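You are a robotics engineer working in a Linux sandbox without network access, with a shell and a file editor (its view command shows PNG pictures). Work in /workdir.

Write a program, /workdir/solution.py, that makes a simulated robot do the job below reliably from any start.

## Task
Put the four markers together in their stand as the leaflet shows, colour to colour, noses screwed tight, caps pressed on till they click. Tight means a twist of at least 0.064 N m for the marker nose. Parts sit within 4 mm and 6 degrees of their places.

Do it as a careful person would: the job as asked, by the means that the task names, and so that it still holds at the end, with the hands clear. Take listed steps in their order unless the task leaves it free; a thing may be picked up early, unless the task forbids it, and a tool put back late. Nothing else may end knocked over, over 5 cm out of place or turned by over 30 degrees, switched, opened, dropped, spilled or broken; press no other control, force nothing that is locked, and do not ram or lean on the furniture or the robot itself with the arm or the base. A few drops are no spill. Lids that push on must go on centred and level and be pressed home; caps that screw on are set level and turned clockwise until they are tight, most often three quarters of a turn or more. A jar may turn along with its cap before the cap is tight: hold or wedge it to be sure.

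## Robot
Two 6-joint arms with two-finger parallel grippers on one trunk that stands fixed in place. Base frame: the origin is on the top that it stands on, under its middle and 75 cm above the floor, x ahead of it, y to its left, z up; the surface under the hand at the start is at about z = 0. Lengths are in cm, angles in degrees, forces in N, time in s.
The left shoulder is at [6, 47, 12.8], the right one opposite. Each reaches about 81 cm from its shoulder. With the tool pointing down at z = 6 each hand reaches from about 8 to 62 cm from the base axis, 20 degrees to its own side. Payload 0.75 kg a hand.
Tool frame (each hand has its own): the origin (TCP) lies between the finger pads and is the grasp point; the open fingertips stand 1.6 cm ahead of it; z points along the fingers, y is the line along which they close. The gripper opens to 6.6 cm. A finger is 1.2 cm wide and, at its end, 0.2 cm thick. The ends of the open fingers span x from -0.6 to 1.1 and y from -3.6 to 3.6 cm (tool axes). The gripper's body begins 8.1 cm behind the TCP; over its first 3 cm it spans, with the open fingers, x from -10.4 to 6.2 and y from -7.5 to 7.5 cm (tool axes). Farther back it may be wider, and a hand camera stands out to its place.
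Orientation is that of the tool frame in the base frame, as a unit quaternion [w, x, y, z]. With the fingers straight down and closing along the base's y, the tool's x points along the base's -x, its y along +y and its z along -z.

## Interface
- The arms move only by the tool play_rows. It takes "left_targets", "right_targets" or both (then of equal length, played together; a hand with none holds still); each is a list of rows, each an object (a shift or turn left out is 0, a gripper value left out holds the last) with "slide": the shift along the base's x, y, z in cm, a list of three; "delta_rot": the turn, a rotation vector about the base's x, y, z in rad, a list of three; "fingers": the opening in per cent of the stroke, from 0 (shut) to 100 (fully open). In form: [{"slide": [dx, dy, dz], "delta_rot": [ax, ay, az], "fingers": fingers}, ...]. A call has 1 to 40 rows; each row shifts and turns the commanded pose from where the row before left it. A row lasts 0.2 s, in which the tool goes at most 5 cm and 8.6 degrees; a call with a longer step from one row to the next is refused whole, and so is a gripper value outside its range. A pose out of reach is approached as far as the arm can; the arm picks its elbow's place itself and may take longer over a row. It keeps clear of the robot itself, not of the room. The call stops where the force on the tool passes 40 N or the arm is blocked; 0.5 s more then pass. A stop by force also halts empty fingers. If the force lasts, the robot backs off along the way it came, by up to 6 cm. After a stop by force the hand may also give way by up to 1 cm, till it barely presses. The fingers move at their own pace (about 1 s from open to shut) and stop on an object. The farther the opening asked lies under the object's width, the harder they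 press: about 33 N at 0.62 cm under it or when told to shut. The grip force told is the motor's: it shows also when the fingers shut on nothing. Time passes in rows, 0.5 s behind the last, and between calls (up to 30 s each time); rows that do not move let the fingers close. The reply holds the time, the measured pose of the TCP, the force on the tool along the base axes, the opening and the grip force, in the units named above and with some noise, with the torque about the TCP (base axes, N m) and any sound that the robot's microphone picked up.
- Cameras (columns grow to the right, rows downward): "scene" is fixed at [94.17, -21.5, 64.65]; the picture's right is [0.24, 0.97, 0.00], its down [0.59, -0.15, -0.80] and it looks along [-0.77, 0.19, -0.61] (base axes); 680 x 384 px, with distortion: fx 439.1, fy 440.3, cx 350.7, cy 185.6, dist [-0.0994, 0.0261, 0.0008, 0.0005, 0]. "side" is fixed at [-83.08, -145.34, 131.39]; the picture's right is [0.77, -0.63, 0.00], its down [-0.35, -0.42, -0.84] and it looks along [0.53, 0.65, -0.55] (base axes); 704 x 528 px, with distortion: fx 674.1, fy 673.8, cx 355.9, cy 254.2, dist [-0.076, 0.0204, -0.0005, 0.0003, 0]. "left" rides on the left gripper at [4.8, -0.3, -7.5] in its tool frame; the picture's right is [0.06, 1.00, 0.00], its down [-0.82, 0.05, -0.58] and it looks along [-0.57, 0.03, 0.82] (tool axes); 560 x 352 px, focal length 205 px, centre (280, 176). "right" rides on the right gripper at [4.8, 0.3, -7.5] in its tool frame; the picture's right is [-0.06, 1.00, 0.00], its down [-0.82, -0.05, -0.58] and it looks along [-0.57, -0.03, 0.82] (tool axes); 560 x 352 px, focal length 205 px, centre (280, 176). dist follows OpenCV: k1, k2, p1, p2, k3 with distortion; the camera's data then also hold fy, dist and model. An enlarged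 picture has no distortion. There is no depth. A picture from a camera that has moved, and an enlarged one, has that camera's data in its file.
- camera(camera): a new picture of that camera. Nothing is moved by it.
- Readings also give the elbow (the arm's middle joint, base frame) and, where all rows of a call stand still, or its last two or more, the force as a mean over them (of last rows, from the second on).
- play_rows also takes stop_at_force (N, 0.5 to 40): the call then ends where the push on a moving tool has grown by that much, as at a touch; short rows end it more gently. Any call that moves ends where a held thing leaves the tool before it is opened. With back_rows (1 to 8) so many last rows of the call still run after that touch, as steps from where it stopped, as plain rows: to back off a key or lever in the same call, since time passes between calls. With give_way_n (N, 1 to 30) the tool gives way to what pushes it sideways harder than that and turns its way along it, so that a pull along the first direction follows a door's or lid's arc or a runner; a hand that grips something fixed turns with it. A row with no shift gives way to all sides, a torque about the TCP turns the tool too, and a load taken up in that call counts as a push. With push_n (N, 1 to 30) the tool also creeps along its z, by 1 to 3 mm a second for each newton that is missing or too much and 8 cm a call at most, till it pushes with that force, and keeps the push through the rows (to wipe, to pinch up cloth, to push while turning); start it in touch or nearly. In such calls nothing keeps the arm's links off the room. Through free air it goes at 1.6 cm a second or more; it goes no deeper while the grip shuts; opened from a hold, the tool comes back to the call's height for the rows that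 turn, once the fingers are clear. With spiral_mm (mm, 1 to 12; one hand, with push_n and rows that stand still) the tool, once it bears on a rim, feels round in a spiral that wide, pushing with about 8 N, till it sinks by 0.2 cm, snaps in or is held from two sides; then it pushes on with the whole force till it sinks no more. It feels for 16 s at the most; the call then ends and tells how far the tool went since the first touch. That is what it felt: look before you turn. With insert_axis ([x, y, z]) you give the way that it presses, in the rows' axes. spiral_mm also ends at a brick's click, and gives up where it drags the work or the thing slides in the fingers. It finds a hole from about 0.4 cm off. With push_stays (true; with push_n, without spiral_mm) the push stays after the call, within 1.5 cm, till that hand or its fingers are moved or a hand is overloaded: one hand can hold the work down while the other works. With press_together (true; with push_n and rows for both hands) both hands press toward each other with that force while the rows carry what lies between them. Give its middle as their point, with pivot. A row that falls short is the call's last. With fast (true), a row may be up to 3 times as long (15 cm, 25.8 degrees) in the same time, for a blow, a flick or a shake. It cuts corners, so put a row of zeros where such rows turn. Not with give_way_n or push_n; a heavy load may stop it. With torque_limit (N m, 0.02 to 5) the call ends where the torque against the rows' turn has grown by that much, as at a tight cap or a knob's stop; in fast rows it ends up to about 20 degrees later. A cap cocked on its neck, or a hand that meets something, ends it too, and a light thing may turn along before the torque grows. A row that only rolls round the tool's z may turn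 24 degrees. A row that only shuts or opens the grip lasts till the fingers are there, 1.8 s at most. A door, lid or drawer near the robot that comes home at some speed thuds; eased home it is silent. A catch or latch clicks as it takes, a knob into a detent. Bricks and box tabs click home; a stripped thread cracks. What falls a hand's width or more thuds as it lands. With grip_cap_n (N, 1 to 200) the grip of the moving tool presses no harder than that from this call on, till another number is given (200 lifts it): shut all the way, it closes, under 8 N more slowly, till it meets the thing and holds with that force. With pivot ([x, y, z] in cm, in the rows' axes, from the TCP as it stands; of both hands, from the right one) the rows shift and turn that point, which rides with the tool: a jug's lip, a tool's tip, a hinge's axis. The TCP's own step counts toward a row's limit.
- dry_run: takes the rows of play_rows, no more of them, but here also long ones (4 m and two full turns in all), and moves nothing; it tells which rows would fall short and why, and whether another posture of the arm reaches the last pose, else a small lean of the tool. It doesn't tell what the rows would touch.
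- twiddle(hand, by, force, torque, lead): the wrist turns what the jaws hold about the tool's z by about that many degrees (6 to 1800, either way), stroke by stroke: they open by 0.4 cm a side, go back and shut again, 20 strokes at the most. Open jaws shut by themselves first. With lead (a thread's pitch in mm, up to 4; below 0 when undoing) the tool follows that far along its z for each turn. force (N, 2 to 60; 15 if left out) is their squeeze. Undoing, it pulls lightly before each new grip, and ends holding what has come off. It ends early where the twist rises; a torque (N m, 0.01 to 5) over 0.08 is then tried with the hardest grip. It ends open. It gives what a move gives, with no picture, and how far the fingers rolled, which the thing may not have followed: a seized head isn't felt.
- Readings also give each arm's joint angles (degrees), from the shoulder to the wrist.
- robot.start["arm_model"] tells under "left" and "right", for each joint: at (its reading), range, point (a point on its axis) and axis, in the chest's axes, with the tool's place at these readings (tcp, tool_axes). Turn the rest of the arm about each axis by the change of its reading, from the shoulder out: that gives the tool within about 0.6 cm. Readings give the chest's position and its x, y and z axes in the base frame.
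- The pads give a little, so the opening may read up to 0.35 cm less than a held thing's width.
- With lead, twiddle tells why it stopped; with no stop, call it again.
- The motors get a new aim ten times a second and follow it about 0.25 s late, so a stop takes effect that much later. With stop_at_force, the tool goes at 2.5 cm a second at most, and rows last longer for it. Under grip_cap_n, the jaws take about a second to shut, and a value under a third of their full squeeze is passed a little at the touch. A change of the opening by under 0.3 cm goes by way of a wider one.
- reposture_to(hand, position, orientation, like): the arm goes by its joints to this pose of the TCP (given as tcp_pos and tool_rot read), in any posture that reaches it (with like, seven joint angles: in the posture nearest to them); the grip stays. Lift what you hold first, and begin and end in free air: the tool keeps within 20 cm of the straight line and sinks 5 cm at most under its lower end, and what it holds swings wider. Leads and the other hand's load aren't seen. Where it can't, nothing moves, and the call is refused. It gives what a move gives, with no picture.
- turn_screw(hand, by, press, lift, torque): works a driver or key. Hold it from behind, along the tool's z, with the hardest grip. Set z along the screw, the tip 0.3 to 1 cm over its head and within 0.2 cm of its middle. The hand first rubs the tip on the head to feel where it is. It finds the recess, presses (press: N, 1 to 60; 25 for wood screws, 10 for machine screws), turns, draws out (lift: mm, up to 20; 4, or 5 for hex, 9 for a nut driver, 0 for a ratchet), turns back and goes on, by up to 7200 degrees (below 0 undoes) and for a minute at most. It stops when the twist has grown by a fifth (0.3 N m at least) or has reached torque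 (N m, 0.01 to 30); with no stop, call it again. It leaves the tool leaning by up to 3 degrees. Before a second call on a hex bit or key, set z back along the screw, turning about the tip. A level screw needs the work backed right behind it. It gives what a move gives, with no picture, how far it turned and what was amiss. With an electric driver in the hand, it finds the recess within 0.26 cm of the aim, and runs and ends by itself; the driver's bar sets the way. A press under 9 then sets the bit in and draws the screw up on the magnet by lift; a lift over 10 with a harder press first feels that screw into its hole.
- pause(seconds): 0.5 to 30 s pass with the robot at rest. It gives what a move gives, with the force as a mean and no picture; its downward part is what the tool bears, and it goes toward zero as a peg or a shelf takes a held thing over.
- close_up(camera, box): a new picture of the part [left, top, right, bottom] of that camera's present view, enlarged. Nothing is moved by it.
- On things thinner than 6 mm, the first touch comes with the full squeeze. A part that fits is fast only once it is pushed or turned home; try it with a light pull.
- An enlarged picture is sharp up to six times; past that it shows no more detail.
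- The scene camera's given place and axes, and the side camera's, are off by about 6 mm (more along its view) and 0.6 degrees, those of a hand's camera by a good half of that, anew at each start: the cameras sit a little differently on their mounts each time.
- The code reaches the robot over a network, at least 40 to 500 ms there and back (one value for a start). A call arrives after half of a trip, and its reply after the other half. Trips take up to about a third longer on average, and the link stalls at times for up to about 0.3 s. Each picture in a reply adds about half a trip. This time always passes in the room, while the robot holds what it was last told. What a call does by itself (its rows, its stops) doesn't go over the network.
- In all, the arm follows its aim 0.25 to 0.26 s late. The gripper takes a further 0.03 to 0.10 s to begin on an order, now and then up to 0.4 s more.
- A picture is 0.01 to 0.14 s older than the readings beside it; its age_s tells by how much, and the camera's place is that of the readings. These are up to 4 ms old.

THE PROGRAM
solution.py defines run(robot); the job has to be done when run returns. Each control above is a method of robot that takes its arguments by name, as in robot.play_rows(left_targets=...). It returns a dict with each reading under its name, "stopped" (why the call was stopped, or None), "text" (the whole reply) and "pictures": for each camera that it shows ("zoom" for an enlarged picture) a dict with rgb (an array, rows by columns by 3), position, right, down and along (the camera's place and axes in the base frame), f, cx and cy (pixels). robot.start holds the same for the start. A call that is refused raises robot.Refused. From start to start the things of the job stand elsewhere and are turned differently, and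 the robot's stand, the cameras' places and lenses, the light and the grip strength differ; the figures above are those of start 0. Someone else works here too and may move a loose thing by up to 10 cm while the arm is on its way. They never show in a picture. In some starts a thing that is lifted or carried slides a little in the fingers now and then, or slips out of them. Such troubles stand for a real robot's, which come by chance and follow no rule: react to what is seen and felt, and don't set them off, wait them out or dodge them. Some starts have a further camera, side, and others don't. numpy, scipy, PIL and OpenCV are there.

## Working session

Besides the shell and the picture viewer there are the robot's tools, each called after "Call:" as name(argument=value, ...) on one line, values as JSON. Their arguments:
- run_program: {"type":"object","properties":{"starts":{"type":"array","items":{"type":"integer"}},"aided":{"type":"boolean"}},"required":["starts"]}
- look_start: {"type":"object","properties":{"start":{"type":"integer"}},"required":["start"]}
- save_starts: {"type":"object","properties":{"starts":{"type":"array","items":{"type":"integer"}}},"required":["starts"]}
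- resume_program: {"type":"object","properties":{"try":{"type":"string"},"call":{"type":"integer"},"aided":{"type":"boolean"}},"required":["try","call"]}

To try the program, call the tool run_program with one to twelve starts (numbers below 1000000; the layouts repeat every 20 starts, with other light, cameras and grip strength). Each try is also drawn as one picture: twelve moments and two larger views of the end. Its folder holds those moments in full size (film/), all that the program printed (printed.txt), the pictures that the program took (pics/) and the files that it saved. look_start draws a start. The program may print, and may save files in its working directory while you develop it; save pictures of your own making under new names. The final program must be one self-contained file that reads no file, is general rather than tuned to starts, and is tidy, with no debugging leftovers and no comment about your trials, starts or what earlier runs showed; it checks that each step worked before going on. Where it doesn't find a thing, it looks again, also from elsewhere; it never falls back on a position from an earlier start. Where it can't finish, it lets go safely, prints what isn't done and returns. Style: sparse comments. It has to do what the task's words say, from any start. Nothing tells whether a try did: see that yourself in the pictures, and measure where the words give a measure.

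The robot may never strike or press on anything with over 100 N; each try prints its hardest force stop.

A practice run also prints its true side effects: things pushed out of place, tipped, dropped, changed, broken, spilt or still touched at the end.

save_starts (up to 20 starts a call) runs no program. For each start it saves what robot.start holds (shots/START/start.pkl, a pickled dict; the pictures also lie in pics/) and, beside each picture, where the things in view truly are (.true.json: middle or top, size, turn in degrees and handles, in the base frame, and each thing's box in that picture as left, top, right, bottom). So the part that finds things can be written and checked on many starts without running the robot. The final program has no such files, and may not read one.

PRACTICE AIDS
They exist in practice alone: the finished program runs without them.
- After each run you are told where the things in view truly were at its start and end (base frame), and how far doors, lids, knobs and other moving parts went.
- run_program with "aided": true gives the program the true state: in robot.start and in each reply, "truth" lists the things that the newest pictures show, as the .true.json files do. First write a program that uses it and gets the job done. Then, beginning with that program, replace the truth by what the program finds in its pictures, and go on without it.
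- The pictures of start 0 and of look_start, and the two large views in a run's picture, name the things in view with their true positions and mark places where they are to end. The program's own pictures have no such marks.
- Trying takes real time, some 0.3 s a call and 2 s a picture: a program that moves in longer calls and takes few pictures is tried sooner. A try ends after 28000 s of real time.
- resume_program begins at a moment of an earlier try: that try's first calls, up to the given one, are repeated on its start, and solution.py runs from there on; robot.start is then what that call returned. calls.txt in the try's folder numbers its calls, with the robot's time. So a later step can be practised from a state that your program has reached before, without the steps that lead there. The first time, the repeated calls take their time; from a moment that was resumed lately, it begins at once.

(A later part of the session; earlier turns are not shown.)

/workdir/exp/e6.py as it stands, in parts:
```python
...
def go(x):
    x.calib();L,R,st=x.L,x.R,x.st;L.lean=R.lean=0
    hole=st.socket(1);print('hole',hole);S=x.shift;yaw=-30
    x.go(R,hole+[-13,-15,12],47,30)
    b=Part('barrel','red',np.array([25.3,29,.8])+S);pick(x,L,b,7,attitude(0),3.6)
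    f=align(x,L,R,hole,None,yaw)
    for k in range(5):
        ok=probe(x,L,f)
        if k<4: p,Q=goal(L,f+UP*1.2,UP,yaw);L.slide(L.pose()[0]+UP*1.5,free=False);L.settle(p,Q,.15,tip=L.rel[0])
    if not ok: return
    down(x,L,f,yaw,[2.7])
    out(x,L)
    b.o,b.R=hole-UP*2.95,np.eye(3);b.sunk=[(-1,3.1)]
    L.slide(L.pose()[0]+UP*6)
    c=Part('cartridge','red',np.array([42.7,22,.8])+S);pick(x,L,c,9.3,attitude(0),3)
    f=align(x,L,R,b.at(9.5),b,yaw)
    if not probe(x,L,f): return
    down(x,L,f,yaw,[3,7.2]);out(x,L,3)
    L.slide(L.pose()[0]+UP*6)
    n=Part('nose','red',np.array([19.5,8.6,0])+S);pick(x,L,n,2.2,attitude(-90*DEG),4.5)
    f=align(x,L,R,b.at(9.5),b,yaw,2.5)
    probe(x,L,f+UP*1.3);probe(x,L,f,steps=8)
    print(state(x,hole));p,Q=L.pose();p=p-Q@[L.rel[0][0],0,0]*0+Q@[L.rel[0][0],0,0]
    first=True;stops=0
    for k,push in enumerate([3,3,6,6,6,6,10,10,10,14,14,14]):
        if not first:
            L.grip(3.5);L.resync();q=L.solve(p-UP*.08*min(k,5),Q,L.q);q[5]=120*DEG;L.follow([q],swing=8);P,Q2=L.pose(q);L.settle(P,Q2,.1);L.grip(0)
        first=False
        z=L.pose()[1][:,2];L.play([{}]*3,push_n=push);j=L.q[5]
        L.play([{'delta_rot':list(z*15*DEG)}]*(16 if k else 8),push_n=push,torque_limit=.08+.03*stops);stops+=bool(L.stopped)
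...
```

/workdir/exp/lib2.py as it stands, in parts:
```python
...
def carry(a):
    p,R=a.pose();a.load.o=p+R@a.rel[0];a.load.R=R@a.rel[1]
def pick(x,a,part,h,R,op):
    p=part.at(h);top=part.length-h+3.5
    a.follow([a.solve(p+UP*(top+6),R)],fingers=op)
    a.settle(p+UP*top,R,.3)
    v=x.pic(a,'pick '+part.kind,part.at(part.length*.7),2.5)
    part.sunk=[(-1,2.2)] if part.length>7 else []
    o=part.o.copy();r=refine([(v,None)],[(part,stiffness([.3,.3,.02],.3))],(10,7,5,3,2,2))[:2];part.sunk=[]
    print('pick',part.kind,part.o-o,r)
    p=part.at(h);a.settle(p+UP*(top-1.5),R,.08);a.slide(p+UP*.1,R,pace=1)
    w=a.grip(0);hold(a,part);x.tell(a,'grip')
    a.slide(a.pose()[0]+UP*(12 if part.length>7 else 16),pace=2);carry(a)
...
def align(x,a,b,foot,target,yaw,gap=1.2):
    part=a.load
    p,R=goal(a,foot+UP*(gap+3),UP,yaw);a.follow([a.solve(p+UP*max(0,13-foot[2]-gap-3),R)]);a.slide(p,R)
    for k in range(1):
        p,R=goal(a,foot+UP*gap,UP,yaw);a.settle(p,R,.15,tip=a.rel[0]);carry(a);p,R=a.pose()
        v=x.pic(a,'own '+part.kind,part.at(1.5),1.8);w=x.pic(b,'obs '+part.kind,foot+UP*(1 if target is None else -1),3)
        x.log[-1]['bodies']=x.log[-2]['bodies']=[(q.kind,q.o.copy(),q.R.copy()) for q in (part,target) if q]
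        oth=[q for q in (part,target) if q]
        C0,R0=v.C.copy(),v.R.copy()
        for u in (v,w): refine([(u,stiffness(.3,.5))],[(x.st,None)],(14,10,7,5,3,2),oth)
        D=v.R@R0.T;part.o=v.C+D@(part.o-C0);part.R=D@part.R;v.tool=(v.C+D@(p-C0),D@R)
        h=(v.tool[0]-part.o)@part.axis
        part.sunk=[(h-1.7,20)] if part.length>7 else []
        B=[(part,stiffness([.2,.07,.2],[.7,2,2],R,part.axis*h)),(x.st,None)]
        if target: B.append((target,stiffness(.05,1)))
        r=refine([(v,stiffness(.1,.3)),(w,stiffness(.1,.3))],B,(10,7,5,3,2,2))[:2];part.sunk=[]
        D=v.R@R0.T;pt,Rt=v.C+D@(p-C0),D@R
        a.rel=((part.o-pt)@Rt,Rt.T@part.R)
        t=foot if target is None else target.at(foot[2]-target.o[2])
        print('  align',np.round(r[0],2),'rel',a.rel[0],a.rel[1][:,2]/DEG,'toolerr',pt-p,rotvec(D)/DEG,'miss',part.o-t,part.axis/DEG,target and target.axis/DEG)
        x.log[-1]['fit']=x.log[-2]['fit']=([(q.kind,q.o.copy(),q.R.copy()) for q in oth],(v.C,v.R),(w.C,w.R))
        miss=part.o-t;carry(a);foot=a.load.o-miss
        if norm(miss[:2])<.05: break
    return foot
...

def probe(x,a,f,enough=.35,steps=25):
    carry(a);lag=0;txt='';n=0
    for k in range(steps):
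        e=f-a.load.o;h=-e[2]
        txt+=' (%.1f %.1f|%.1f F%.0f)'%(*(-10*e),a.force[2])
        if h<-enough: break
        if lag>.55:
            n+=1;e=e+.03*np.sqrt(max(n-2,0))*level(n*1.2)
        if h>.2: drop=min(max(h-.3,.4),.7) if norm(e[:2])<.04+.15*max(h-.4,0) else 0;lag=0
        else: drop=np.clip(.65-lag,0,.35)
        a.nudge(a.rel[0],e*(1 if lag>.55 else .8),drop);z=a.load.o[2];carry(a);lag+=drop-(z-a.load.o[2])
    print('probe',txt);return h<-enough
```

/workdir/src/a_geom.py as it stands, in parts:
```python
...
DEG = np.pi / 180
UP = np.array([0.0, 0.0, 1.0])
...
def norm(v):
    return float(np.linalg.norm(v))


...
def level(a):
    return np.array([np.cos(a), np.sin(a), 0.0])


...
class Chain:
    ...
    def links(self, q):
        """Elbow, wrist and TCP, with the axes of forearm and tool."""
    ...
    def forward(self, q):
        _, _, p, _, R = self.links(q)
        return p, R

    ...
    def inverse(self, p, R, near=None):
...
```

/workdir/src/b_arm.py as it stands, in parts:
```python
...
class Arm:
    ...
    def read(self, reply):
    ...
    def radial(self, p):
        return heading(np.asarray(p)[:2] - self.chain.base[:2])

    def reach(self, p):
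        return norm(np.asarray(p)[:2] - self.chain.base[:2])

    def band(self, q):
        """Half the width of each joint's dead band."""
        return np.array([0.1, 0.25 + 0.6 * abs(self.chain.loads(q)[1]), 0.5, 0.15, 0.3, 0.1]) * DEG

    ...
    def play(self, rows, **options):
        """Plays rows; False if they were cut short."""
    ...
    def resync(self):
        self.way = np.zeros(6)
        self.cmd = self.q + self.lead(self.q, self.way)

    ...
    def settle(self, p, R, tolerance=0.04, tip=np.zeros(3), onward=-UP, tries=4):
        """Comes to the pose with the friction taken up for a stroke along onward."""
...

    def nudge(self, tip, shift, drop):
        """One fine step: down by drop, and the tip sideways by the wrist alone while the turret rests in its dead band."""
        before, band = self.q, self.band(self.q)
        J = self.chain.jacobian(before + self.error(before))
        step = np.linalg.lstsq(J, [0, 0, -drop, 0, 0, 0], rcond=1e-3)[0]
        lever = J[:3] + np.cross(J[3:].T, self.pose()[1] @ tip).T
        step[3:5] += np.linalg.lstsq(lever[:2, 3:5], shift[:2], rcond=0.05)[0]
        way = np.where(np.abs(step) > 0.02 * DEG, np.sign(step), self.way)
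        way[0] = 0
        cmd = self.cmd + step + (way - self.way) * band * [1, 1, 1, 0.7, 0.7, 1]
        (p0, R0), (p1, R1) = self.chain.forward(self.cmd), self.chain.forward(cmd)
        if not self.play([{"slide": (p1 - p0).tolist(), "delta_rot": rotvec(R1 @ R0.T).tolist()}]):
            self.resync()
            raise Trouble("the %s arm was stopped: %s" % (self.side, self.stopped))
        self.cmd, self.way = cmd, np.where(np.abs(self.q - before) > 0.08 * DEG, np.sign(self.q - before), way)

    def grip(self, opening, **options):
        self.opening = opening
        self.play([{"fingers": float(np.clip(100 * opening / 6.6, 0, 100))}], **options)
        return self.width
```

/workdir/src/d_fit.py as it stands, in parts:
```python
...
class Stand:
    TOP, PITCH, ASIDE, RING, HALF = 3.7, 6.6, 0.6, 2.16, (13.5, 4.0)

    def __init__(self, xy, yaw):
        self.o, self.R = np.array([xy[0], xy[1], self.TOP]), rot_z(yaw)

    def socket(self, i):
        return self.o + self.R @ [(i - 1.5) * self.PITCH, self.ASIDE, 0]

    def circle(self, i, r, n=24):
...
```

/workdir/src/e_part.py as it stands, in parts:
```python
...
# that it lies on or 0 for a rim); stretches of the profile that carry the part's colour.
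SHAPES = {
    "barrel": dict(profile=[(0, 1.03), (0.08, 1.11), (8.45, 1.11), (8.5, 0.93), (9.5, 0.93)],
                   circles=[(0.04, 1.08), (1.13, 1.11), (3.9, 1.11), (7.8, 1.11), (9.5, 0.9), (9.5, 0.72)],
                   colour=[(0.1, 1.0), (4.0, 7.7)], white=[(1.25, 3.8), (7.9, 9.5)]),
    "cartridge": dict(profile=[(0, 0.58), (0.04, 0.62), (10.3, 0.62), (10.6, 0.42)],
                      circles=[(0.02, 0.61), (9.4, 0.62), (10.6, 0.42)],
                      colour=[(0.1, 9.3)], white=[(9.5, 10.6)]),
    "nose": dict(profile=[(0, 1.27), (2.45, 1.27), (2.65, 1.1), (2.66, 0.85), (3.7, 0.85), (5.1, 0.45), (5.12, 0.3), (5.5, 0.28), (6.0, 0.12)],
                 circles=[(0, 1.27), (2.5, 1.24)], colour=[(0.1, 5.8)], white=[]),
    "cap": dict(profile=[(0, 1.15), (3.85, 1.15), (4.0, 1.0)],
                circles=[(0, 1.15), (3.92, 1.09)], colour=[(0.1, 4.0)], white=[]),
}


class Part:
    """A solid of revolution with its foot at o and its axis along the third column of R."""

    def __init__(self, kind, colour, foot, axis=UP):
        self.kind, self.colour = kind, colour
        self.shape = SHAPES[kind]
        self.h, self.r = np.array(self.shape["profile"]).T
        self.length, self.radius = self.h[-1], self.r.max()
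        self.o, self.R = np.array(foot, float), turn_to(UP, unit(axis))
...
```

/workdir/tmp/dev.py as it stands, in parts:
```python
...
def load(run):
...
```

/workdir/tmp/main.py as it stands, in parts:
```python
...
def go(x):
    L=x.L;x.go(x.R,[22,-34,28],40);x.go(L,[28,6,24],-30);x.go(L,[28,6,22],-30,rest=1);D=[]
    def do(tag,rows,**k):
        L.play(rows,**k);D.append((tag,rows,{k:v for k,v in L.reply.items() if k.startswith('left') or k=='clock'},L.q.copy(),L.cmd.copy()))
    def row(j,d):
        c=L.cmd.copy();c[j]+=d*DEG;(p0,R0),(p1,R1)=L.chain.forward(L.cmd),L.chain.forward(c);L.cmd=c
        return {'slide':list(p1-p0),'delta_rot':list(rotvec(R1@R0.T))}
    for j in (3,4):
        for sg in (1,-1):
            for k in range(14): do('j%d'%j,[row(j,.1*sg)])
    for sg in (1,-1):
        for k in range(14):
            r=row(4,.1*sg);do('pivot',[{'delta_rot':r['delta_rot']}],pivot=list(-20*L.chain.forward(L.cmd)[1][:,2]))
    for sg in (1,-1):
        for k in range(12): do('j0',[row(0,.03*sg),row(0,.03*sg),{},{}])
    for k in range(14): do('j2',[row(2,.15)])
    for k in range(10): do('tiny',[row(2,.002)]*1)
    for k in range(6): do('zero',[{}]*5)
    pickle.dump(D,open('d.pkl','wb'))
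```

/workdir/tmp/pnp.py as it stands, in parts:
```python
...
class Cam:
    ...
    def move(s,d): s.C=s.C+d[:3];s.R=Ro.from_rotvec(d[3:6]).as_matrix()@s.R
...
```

```bash
cd /workdir; python3 - <<'E'
s=open('src/e_part.py').read()
a=s.index('SHAPES = {');b=s.index('class Part')
s=s[:a]+'''SHAPES = {
    "barrel": dict(profile=[(0, 1.06), (0.08, 1.135), (8.48, 1.135), (8.5, 0.98), (9.5, 0.98)],
                   circles=[(0.04, 1.1), (1.1, 1.135), (3.87, 1.135), (7.85, 1.135), (9.5, 0.96), (9.5, 0.79)],
                   colour=[(0.1, 1.0), (4.0, 7.7)], white=[(1.25, 3.8), (7.95, 9.5)]),
    "cartridge": dict(profile=[(0, 0.61), (0.04, 0.65), (10.3, 0.65), (10.6, 0.42)],
                      circles=[(0.02, 0.64), (9.38, 0.65), (10.6, 0.42)],
                      colour=[(0.1, 9.3)], white=[(9.5, 10.6)]),
    "nose": dict(profile=[(0, 1.28), (2.45, 1.28), (2.65, 1.1), (2.66, 0.85), (3.7, 0.85), (5.1, 0.45), (5.12, 0.3), (5.5, 0.28), (6.0, 0.12)],
                 circles=[(0, 1.28), (2.5, 1.25)], colour=[(0.1, 5.8)], white=[]),
    "cap": dict(profile=[(0, 1.18), (3.85, 1.18), (4.0, 1.03)],
                circles=[(0, 1.18), (3.92, 1.12)], colour=[(0.1, 4.0)], white=[]),
}


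'''+s[b:]
open('src/e_part.py','w').write(s)
s=open('src/d_fit.py').read().replace('0.6, 2.16,','0.6, 2.19,')
open('src/d_fit.py','w').write(s)
s=open('src/b_arm.py').read()
a=s.index('    def nudge(');b=s.index('    def grip(')
s=s[:a]+'''    def nudge(self, miss, drops, **options):
        """Fine move without turning: one row for each drop, and sideways by miss.

        The turret is left in the middle of its dead band unless it has to move."""
        before = self.q
        wrist = self.chain.links(before)[1]
        out = level(self.radial(wrist))
        side = np.cross(UP, out) * self.chain.sign
        aside = miss @ side if abs(miss @ side) > 0.035 else 0.0
        way = np.sign(aside)
        slack = self.band(before)[0] * self.reach(wrist)
        shifts = np.outer(drops, -UP)
        shifts[0] += (aside + (0.8 * way - self.way[0]) * slack) * side + (miss @ out) * out
        shifts = np.round(shifts, 2)
        if not self.play([{"slide": s.tolist()} for s in shifts], **options):
            self.resync()
            return False
        moved = self.q - before
        p, R = self.chain.forward(self.cmd)
        cmd = self.chain.inverse(p + shifts.sum(0), R, self.cmd)
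        self.cmd = self.cmd + moved if cmd is None else cmd
        way = 0.8 * way + (aside - moved[0] * self.reach(wrist)) / slack
        self.way = np.where(np.abs(moved) > 0.15 * DEG, np.sign(moved), self.way)
        self.way[0] = np.sign(moved[0]) if abs(moved[0]) > 0.04 * DEG else np.clip(way, -1, 1)
        return True

'''+s[b:]
s=s.replace("np.array([0.1, 0.25 + 0.6","np.array([0.14, 0.25 + 0.6").replace("0.5, 0.15, 0.3, 0.1])","0.5, 0.15, 0.2, 0.1])")
open('src/b_arm.py','w').write(s)
s=open('exp/lib2.py').read()
s=s[:s.index("def probe(")]+'''def probe(x,a,f,depth=.6,tol=.05):
    txt=''
    def miss():
        nonlocal txt
        carry(a);e=f-a.load.o;r=level(a.radial(f));txt+=' (%.1f %.1f|%.1f F%.0f)'%(-10*e@r,-10*e@np.cross(UP,r),-10*e[2],a.force[2]);return e
    e=miss()
    for k in range(8):
        for j in range(5):
            h=-e[2]
            if h<.42: break
            a.nudge(.8*e,[min(.35,h-.2)]);e=miss()
        if norm(e[:2])<tol+.005*k:
            n=int((h+depth)/.12)
            ok=a.nudge(e*0,[.12]*n,stop_at_force=4);e=miss();txt+=' !' if ok else ' STOP'
            if e[2]>.25: print('probe',txt);return True
        h=-e[2];txt+=' up'
        a.nudge(.8*e,[-(1.7-h)/2]*2+[.35,.35]);e=miss()
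    print('probe failed',txt)
'''
s=s.replace("(10,7,5,3,2,2))[:2];part.sunk=[]\n        D","(12,9,7,5,4,3,3))[:2];part.sunk=[]\n        D").replace("part.sunk=[(h-1.7,20)] if part.length>7 else []","part.sunk=[(h-1.7,part.length-.05)] if part.length>7 else []")
s=s.replace("    miss=part.o-t;carry(a)","    miss=part.o-t;carry(a)").replace("gap=1.2","gap=1.4")
open('exp/lib2.py','w').write(s)
s=open('exp/e6.py').read()
s=s.replace("range(5):\n        ok","range(6):\n        ok").replace("if k<4:","if k<5:").replace("f+UP*1.2","f+UP*1.4").replace("L.settle(p,Q,.15,","L.settle(p,Q,.3,")
s=s.replace("probe(x,L,f+UP*1.3);probe(x,L,f,steps=8)","probe(x,L,f+UP*1.4,1.9)\n    if L.width<2: return")
open('exp/e6.py','w').write(s)
E
cat exp/common.py exp/lib2.py exp/e6.py > tmp/main.py; ./build.sh tmp/main.py
```

```text
(no output)
```

Call:
run_program(starts=[0,20], aided=true)

```text
start 0: the program ran to its end; ended at 369 s after 210 calls; force stops 0; side effects: pens red nose is still touched; picture: runs/014_start0/film.png
truly, at the start (base frame, cm): marker stand middle [27.9, 2.9, 1.9], turned -94.0 degrees; marker barrel middle [36.9, 29.0, 5.6], turned -90.0 degrees; ink cartridge middle [31.1, 22.0, 6.1], turned -90.0 degrees; marker barrel middle [25.3, 29.0, 5.6], turned -90.0 degrees; ink cartridge middle [42.7, 22.0, 6.1], turned -90.0 degrees; marker barrel middle [42.7, 29.0, 5.6], turned -90.0 degrees; ink cartridge middle [25.3, 22.0, 6.1], turned -90.0 degrees; marker barrel middle [31.1, 29.0, 5.6], turned -90.0 degrees; ink cartridge middle [36.9, 22.0, 6.1], turned -90.0 degrees; marker nose middle [20.1, -22.7, 3.0], turned -129.0 degrees; nib cap middle [18.1, -8.6, 2.0], turned -71.0 degrees; marker nose middle [19.5, 8.6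, 3.0], turned 70.0 degrees; nib cap middle [41.3, -35.6, 2.0], turned -1.0 degrees; marker nose middle [46.6, -9.1, 3.0], turned -130.0 degrees; nib cap middle [14.2, -26.1, 2.0], turned -147.0 degrees; marker nose middle [29.4, -20.0, 3.8], turned -81.0 degrees
truly, at the end (base frame, cm): marker stand middle [27.9, 2.9, 1.9], turned -94.0 degrees; marker barrel middle [36.9, 29.0, 5.6], turned -90.0 degrees; ink cartridge middle [31.1, 22.0, 6.1], turned -90.0 degrees; marker barrel middle [28.8, 6.1, 5.4], turned 137.0 degrees; ink cartridge middle [28.8, 6.0, 6.4], turned 130.0 degrees; marker barrel middle [42.7, 29.0, 5.6], turned -90.0 degrees; ink cartridge middle [25.3, 22.0, 6.1], turned -90.0 degrees; marker barrel middle [31.1, 29.0, 5.6], turned -90.0 degrees; ink cartridge middle [36.9, 22.0, 6.1], turned -90.0 degrees; marker nose middle [20.1, -22.7, 3.0], turned -129.0 degrees; nib cap middle [18.1, -8.6, 2.0], turned -71.0 degrees; marker nose middle [28.8, 6.0, 12.4], turned 48.0 degrees; nib cap middle [41.3, -35.6, 2.0], turned -1.0 degrees; marker nose middle [46.6, -9.1, 3.0], turned -130.0 degrees; nib cap middle [14.2, -26.1, 2.0], turned -147.0 degrees; marker nose middle [29.4, -20.0, 3.8], turned -81.0 degrees
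8] [  0.89  -0.24 -57.29] toolerr [ 0.02 -0.11 -0.01] [ 0.01 -0.01 -0.1 ] miss [ 0.12 -0.03  2.57] [-1.    0.26 57.29] [-0.53  0.07 57.29]
probe  (0.8 0.9|11.7 F1) (0.6 1.0|8.9 F3) (-0.9 0.5|3.6 F1) up (-0.4 0.2|9.4 F0) (1.0 0.0|8.2 F1) (0.1 -0.1|4.0 F1) (-1.6 -1.0|-15.6 F-1) STOP
barrel [28.7, 6.2, 5.5] y-131 t0 nose [28.6, 6.3, 13.0] y131 t0 rel 98
push 3 turned -120 [29.18  6.56 12.09] F [2.5 2.  2.8] w 2.46 33.1 T [-0.4, -0.4, 0.06] []
    barrel [28.7, 6.2, 5.5] y-134 t1 nose [28.8, 6.3, 13.0] y13 t1 rel 213
push 3 turned -238 [28.8   6.18 11.81] F [ 3.1 -4.9  7.7] w 2.44 32.7 T [-0.06, -0.06, 0.02] []
    barrel [28.7, 6.2, 5.4] y-144 t1 nose [28.8, 6.1, 12.8] y136 t1 rel 80
push 6 turned -238 [29.02  6.26 11.73] F [ 2.9 -3.1 12.7] w 2.4 32.7 T [0.07, -0.12, 0.03] []
    barrel [28.8, 6.2, 5.5] y-149 t2 nose [29.1, 6.2, 12.7] y-105 t2 rel 316
push 6 turned -238 [28.72  6.17 11.43] F [ 1.8 -3.3  9.1] w 2.47 32.9 T [-0.04, -0.12, 0.0] []
    barrel [28.7, 6.2, 5.4] y-155 t1 nose [28.7, 6.1, 12.5] y13 t1 rel 192
push 6 turned -238 [28.97  6.13 11.49] F [ 3.3 -4.8 10.6] w 2.46 33.2 T [-0.04, -0.05, 0.03] []
    barrel [28.8, 6.1, 5.5] y-160 t2 nose [29.1, 6.1, 12.4] y137 t2 rel 63
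push 6 turned -238 [28.85  6.14 11.47] F [ 1.1 -4.2  6.5] w 2.38 32.7 T [-0.23, -0.11, 0.03] []
    barrel [28.7, 6.2, 5.5] y-20 t2 nose [29.0, 6.0, 12.4] y-105 t2 rel 85
push 10 turned -238 [28.91  6.08 11.7 ] F [ 2.7 -5.4 12.5] w 2.49 33.2 T [-0.01, 0.01, 0.05] []
    barrel [28.8, 6.1, 5.5] y100 t2 nose [28.9, 6.0, 12.4] y15 t2 rel 85
push 10 turned -238 [28.95  6.11 11.49] F [ 2.6 -4.1 12.9] w 2.38 33.2 T [0.0, 0.02, 0.08] []
    barrel [28.8, 6.1, 5.5] y-131 t2 nose [29.0, 6.0, 12.4] y144 t2 rel 85
push 10 turned -140 [29.02  6.26 11.68] F [ 1.5 -4.3  3.8] w 2.47 33.3 T [0.27, -0.02, -0.04] ['stopped in row 11 (left hand): the torque grew by the amount asked; the commanded pose is now the measured one']
    barrel [28.8, 6.2, 5.5] y95 t2 nose [28.9, 6.4, 12.4] y10 t2 rel 85
push 14 turned -237 [28.8   6.08 11.51] F [ 1.9 -1.8 15.4] w 2.47 33.2 T [0.03, -0.01, 0.1] []
    barrel [28.8, 6.1, 5.4] y-139 t1 nose [28.9, 6.0, 12.4] y133 t1 rel 88
push 14 turned -238 [28.88  6.07 11.62] F [ 1.3 -1.3 14.2] w 2.37 32.9 T [0.11, -0.06, 0.07] []
    barrel [28.8, 6.1, 5.4] y18 t1 nose [28.9, 6.0, 12.4] y-71 t1 rel 89
push 14 turned -238 [28.85  6.14 11.6 ] F [ 1.3 -2.4 16.1] w 2.46 32.7 T [0.07, -0.06, 0.12] []
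    barrel [28.8, 6.1, 5.4] y137 t1 nose [28.8, 6.0, 12.4] y48 t1 rel 89

start 20: the program ran to its end; ended at 419 s after 241 calls; force stops 0; side effects: pens red nose is still touched; picture: runs/014_start20/film.png
truly, at the start (base frame, cm): marker stand middle [27.9, 2.9, 1.9], turned -94.0 degrees; marker barrel middle [36.9, 29.0, 5.6], turned -90.0 degrees; ink cartridge middle [31.1, 22.0, 6.1], turned -90.0 degrees; marker barrel middle [25.3, 29.0, 5.6], turned -90.0 degrees; ink cartridge middle [42.7, 22.0, 6.1], turned -90.0 degrees; marker barrel middle [42.7, 29.0, 5.6], turned -90.0 degrees; ink cartridge middle [25.3, 22.0, 6.1], turned -90.0 degrees; marker barrel middle [31.1, 29.0, 5.6], turned -90.0 degrees; ink cartridge middle [36.9, 22.0, 6.1], turned -90.0 degrees; marker nose middle [20.1, -22.7, 3.0], turned -129.0 degrees; nib cap middle [18.1, -8.6, 2.0], turned -71.0 degrees; marker nose middle [19.5, 8.6, 3.0], turned 70.0 degrees; nib cap middle [41.3, -35.6, 2.0], turned -1.0 degrees; marker nose middle [46.6, -9.1, 3.0], turned -130.0 degrees; nib cap middle [14.2, -26.1, 2.0], turned -147.0 degrees; marker nose middle [29.4, -20.0, 3.8], turned -81.0 degrees
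truly, at the end (base frame, cm): marker stand middle [27.9, 2.9, 1.9], turned -94.0 degrees; marker barrel middle [36.9, 29.0, 5.6], turned -90.0 degrees; ink cartridge middle [31.1, 22.0, 6.1], turned -90.0 degrees; marker barrel middle [28.8, 6.0, 5.4], turned -118.0 degrees; ink cartridge middle [28.7, 5.9, 6.4], turned -127.0 degrees; marker barrel middle [42.7, 29.0, 5.6], turned -90.0 degrees; ink cartridge middle [25.3, 22.0, 6.1], turned -90.0 degrees; marker barrel middle [31.1, 29.0, 5.6], turned -90.0 degrees; ink cartridge middle [36.9, 22.0, 6.1], turned -90.0 degrees; marker nose middle [20.1, -22.7, 3.0], turned -129.0 degrees; nib cap middle [18.1, -8.6, 2.0], turned -71.0 degrees; marker nose middle [28.7, 5.8, 12.4], turned 79.0 degrees; nib cap middle [41.3, -35.6, 2.0], turned -1.0 degrees; marker nose middle [46.6, -9.1, 3.0], turned -130.0 degrees; nib cap middle [14.2, -26.1, 2.0], turned -147.0 degrees; marker nose middle [29.4, -20.0, 3.8], turned -81.0 degrees
F1) (0.1 0.3|4.7 F0) (-0.2 0.3|2.4 F2) (-0.4 -0.2|-13.8 F2) !
barrel [28.7, 6.2, 5.5] y-123 t0 nose [28.6, 6.0, 13.2] y129 t1 rel 108
push 3 turned -120 [28.87  6.57 12.38] F [-1.6  4.   3.6] w 2.46 21.4 T [-0.14, -0.06, 0.0] []
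    barrel [28.6, 6.0, 5.5] y176 t2 nose [28.5, 6.3, 13.2] y8 t1 rel 168
push 3 turned -238 [29.04  6.19 12.18] F [ 1.8 -1.3  5. ] w 2.44 21.8 T [-0.01, -0.02, 0.02] []
    barrel [28.6, 6.1, 5.4] y157 t0 nose [28.6, 6.1, 12.9] y134 t0 rel 23
push 6 turned -238 [29.08  6.09 11.99] F [ 1.9 -2.  13.1] w 2.39 22.1 T [0.12, 0.14, 0.02] []
    barrel [28.7, 6.1, 5.4] y148 t1 nose [28.8, 6.0, 12.7] y-105 t1 rel 253
push 6 turned -238 [29.17  6.09 12.01] F [ 2.3 -2.7 12. ] w 2.44 21.9 T [0.1, 0.09, 0.02] []
    barrel [28.7, 6.0, 5.4] y143 t1 nose [28.7, 5.9, 12.6] y14 t1 rel 129
push 6 turned -238 [29.17  6.06 11.76] F [ 2.9 -2.8 12.6] w 2.42 22.0 T [0.14, 0.03, 0.07] []
    barrel [28.7, 6.0, 5.4] y140 t1 nose [28.7, 5.9, 12.5] y140 t1 rel 0
push 6 turned -238 [29.14  6.11 11.79] F [ 3.  -1.8  7.8] w 2.42 22.2 T [-0.09, -0.03, 0.02] []
    barrel [28.7, 6.1, 5.4] y45 t1 nose [28.7, 6.0, 12.4] y-101 t1 rel 146
push 10 turned -67 [28.7   6.16 11.95] F [ 0.4 -0.8  4.5] w 2.45 21.6 T [0.0, 0.05, -0.05] ['stopped in row 6 (left hand): the torque grew by the amount asked; the commanded pose is now the measured one']
    barrel [28.8, 6.1, 5.5] y-17 t1 nose [28.9, 6.0, 12.4] y-168 t1 rel 151
push 10 turned -238 [29.23  6.   11.36] F [ 0.7  0.6 11.9] w 2.38 22.0 T [0.0, 0.07, 0.07] []
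    barrel [28.8, 6.0, 5.5] y119 t2 nose [28.8, 5.8, 12.4] y-33 t2 rel 152
push 10 turned -238 [29.16  6.11 11.9 ] F [ 2.1 -0.6 11.3] w 2.37 22.6 T [0.15, 0.21, 0.06] []
    barrel [28.6, 6.0, 5.5] y-116 t2 nose [28.4, 6.0, 12.4] y88 t2 rel 156
push 14 turned -67 [28.72  6.06 11.38] F [-0.2  0.9  2.4] w 2.41 22.2 T [-0.02, 0.01, -0.03] ['stopped in row 6 (left hand): the torque grew by the amount asked; the commanded pose is now the measured one']
    barrel [28.8, 6.0, 5.5] y-166 t2 nose [28.9, 5.8, 12.4] y37 t2 rel 157
push 14 turned -83 [28.58  6.12 11.62] F [-1.   2.5  2.6] w 2.4 21.9 T [-0.13, -0.05, -0.03] ['stopped in row 7 (left hand): the torque grew by the amount asked; the commanded pose is now the measured one']
    barrel [28.8, 6.0, 5.5] y119 t2 nose [28.9, 5.7, 12.4] y-44 t3 rel 163
push 14 turned -237 [29.18  6.   11.46] F [ 1.7 -1.3 16.6] w 2.39 22.0 T [0.15, 0.15, 0.1] []
    barrel [28.8, 6.0, 5.5] y-118 t2 nose [28.7, 5.8, 12.4] y79 t2 rel 163
```

```bash
cd /workdir; for r in runs/014_*; do grep -v "^push\|^    barrel" $r/printed.txt | sed 's/np.float64//g' | cut -c1-700; done
```

```text
cal [6.7 1.8 3.7 1.9 2.5 2.1 2.5 1.6] [28.02  2.99  3.7 ] [27.9, 2.9, 1.9]
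hole [28.85  6.24  3.7 ]
pick barrel [-0.07  0.09 -0.  ] ([(0.3701923076923077)], [208])
grip [25.13 29.15  7.9 ] F [0.4 0.5 2.9] w 2.19 33.0 T [0.0, -0.01, 0.02] []
  align [0.85 0.94] rel [-0.03 -0.04  6.94] [ -0.15   0.78 -57.29] toolerr [ 0.03 -0.14 -0.04] [0.22 0.04 0.04] miss [-0.26 -0.1   1.55] [ 0.68  0.62 57.29] None
probe  (-0.4 -2.7|15.5 F2) (-0.3 -0.4|11.4 F1) (0.3 -0.3|8.3 F1) (0.0 -0.3|5.8 F2) (-0.6 -0.5|2.3 F1) up (-1.0 -0.8|5.8 F0) (1.3 -0.1|5.3 F2) (-0.1 -0.0|1.3 F2) (0.1 -0.3|-4.6 F2) !
probe  (0.3 0.8|13.5 F1) (-0.3 0.6|10.0 F2) (0.2 0.6|6.8 F2) (0.2 0.1|4.0 F2) (-0.6 -1.3|-5.4 F2) !
probe  (-0.5 -0.6|14.8 F2) (-0.7 0.4|11.5 F1) (-0.4 0.4|7.7 F2) (0.5 0.5|4.4 F2) (-0.3 0.3|2.5 F2) (0.9 -0.9|-6.4 F1) !
probe  (1.0 -0.1|13.3 F1) (-0.9 -0.4|8.3 F1) (-0.9 -0.4|5.5 F1) (0.1 -0.4|3.4 F2) (0.3 -0.9|-4.9 F2) !
probe  (-2.3 1.2|13.1 F2) (-1.2 0.2|8.5 F0) (-0.8 0.1|5.1 F0) (1.5 0.2|3.1 F1) up (-1.1 -0.1|5.7 F1) (1.1 0.1|5.7 F1) (0.3 -0.1|2.5 F1) (-0.0 -1.0|-4.0 F1) !
probe  (1.3 -1.2|15.6 F1) (0.4 -0.6|11.2 F1) (-0.2 0.0|8.1 F-1) (0.4 0.4|4.9 F2) (-0.2 0.4|2.6 F2) (0.3 -0.4|-5.6 F2) !
in 2.7 [-0.05  0.02 -2.63] [28.73  6.35  8.06] F [ 0.3 -2.   0.9] w 2.15 33.4 T [0.04, 0.08, 0.03] []
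pick cartridge [-0.42  0.27  0.01] ([(0.7744360902255639)], [133])
grip [42.34 22.32 10.11] F [-1.3  1.1  3.4] w 1.19 33.0 T [-0.03, 0.0, -0.01] []
  align [0.9 1.  0.8] rel [-0.41  0.03  9.35] [  1.03   0.03 -57.29] toolerr [-0.1  -0.13  0.01] [-0.   -0.11 -0.16] miss [ 0.26 -0.28  1.34] [-1.3   1.17 57.27] [-0.09  0.28 57.3 ]
probe  (3.8 0.9|13.4 F2) (1.0 -0.0|9.8 F1) (0.4 -0.2|7.0 F2) (0.2 -0.2|3.8 F2) (-1.0 -0.1|-5.9 F2) !
in 3.0 [-0.05  0.05 -2.99] [28.71  6.51 16.59] F [-0.4 -0.2  2.1] w 1.21 33.2 T [0.13, 0.01, 0.01] []
in 7.2 [-0.02  0.06 -7.21] [28.78  6.53 12.38] F [ 0.4 -0.3  2.2] w 1.21 33.1 T [0.13, 0.04, 0.0] []
pick nose [-0.04 -0.05  0.  ] ([(0.6458333333333334)], [144])
grip [19.57  8.81  2.12] F [ 1.2 -0.8  5.2] w 2.45 32.7 T [0.13, 0.13, 0.0] []
  align [0.61 0.99 0.78] rel [-0.25  0.05  2.08] [  0.89  -0.24 -57.29] toolerr [ 0.02 -0.11 -0.01] [ 0.01 -0.01 -0.1 ] miss [ 0.12 -0.03  2.57] [-1.    0.26 57.29] [-0.53  0.07 57.29]
probe  (0.8 0.9|11.7 F1) (0.6 1.0|8.9 F3) (-0.9 0.5|3.6 F1) up (-0.4 0.2|9.4 F0) (1.0 0.0|8.2 F1) (0.1 -0.1|4.0 F1) (-1.6 -1.0|-15.6 F-1) STOP
barrel [28.7, 6.2, 5.5] y-131 t0 nose [28.6, 6.3, 13.0] y131 t0 rel 98
cal [4.2 2.1 2.9 1.4 1.4 4.8 4.1 3. ] [28.14  2.95  3.7 ] [27.9, 2.9, 1.9]
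hole [28.97  6.19  3.7 ]
pick barrel [-0.18  0.16  0.01] ([(0.5931372549019608)], [204])
grip [25.23 29.19  7.86] F [ 0.3 -0.5  4.9] w 2.21 22.0 T [0.09, -0.01, -0.04] []
  align [0.79 0.92] rel [-0.05 -0.06  7.03] [ -0.25   0.51 -57.29] toolerr [-0.01 -0.13 -0.02] [ 0.18 -0.12  0.08] miss [-0.01 -0.06  1.3 ] [ 0.7   0.6  57.29] None
probe  (0.5 -0.4|13.0 F2) (0.0 -0.5|9.8 F1) (-0.0 0.6|6.5 F1) (0.5 -0.2|3.1 F1) (0.9 -0.7|-5.3 F0) !
probe  (1.4 -0.0|14.6 F2) (-0.7 -0.3|9.8 F2) (0.5 -0.2|7.5 F1) (0.4 -0.3|4.6 F3) (-0.0 -0.3|1.8 F1) (-0.6 -0.5|-5.4 F2) !
probe  (-1.5 -0.6|12.1 F1) (-0.7 -0.0|9.7 F0) (0.4 -0.1|6.1 F1) (0.5 -0.2|3.3 F2) up (-1.6 -0.1|6.0 F1) (-0.4 -0.2|5.0 F1) (2.1 -0.2|4.2 F1) (1.3 -0.2|1.1 F1) up (-2.1 -0.2|3.6 F-0) up (-0.0 -0.3|10.2 F1) (-0.2 -0.4|7.7 F1) (-1.0 -0.3|4.8 F1) (0.1 -0.4|4.3 F2) (1.0 -0.3|3.4 F2) up (0.1 -0.3|7.0 F0) (1.0 -0.2|5.4 F1) (-0.1 -0.2|1.7 F1) (0.2 -1.0|-3.1 F2) !
probe  (0.7 0.5|15.2 F1) (-0.3 -0.0|11.6 F1) (0.4 0.0|9.4 F1) (-0.1 0.1|5.3 F1) (-0.2 -0.0|2.2 F2) (0.8 -0.8|-4.5 F2) !
probe  (0.1 -0.6|14.6 F2) (0.9 -0.6|11.7 F1) (-0.4 -0.4|7.1 F1) (-0.3 -0.3|4.1 F2) (0.3 -0.8|-4.4 F2) !
probe  (-1.3 -0.8|13.9 F1) (-0.6 0.7|9.8 F1) (0.9 0.5|7.4 F1) (0.7 -0.5|3.5 F1) up (-1.1 -0.2|6.7 F1) (1.1 0.0|6.5 F1) (0.4 0.1|2.4 F1) (0.4 -0.8|-4.4 F2) !
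in 2.7 [-0.05 -0.04 -2.64] [28.85  6.29  8.1 ] F [ 0.  -0.3  1.7] w 2.21 21.8 T [0.14, 0.09, -0.01] []
pick cartridge [-0.32  0.39  0.01] ([(0.8045112781954887)], [133])
grip [42.58 22.27  9.92] F [ 0.6 -1.2  5.3] w 1.24 22.0 T [0.06, 0.1, 0.02] []
  align [0.9  0.94 0.83] rel [-0.25  0.05  9.11] [  1.23  -0.57 -57.28] toolerr [-0.06 -0.13  0.02] [-0.09  0.05 -0.16] miss [-0.02 -0.42  1.41] [-1.14  1.05 57.27] [-0.78 -0.19 57.29]
probe  (3.6 -2.2|14.1 F2) (0.4 -1.2|10.6 F1) (-0.6 -0.8|7.4 F1) (0.7 0.8|6.0 F2) (-1.0 0.0|-0.0 F1) up (0.7 0.0|13.4 F1) (0.0 0.1|8.3 F1) (0.1 0.1|5.6 F1) (-0.7 0.2|1.8 F1) up (0.7 0.1|12.4 F2) (0.3 0.0|8.0 F2) (-0.3 0.1|3.3 F1) (-0.0 -0.1|-4.6 F1) !
in 3.0 [-0.05  0.1  -3.01] [28.95  6.52 16.33] F [0.1 1.5 0.7] w 1.24 22.2 T [0.07, -0.01, 0.0] []
in 7.2 [-0.08  0.07 -7.21] [28.93  6.53 12.13] F [ 0.6 -1.   2.4] w 1.24 22.3 T [0.06, 0.02, 0.0] []
pick nose [-0.02 -0.15 -0.  ] ([(0.6805555555555556)], [144])
grip [19.46  8.64  2.17] F [ 1.  -1.1  5.9] w 2.49 21.6 T [0.17, 0.03, -0.04] []
  align [0.44 0.93 0.74] rel [-0.22  0.29  2.16] [  0.1   -0.53 -57.29] toolerr [-0.06 -0.11  0.01] [ 0.   -0.21 -0.02] miss [ 0.25 -0.18  2.43] [-0.43  0.23 57.29] [-1.43 -0.32 57.28]
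probe  (2.8 1.3|10.3 F2) (1.1 0.7|5.6 F1) (0.4 0.3|1.8 F2) up (-0.7 0.1|5.8 F1) (0.1 0.3|4.7 F0) (-0.2 0.3|2.4 F2) (-0.4 -0.2|-13.8 F2) !
barrel [28.7, 6.2, 5.5] y-123 t0 nose [28.6, 6.0, 13.2] y129 t1 rel 108
```

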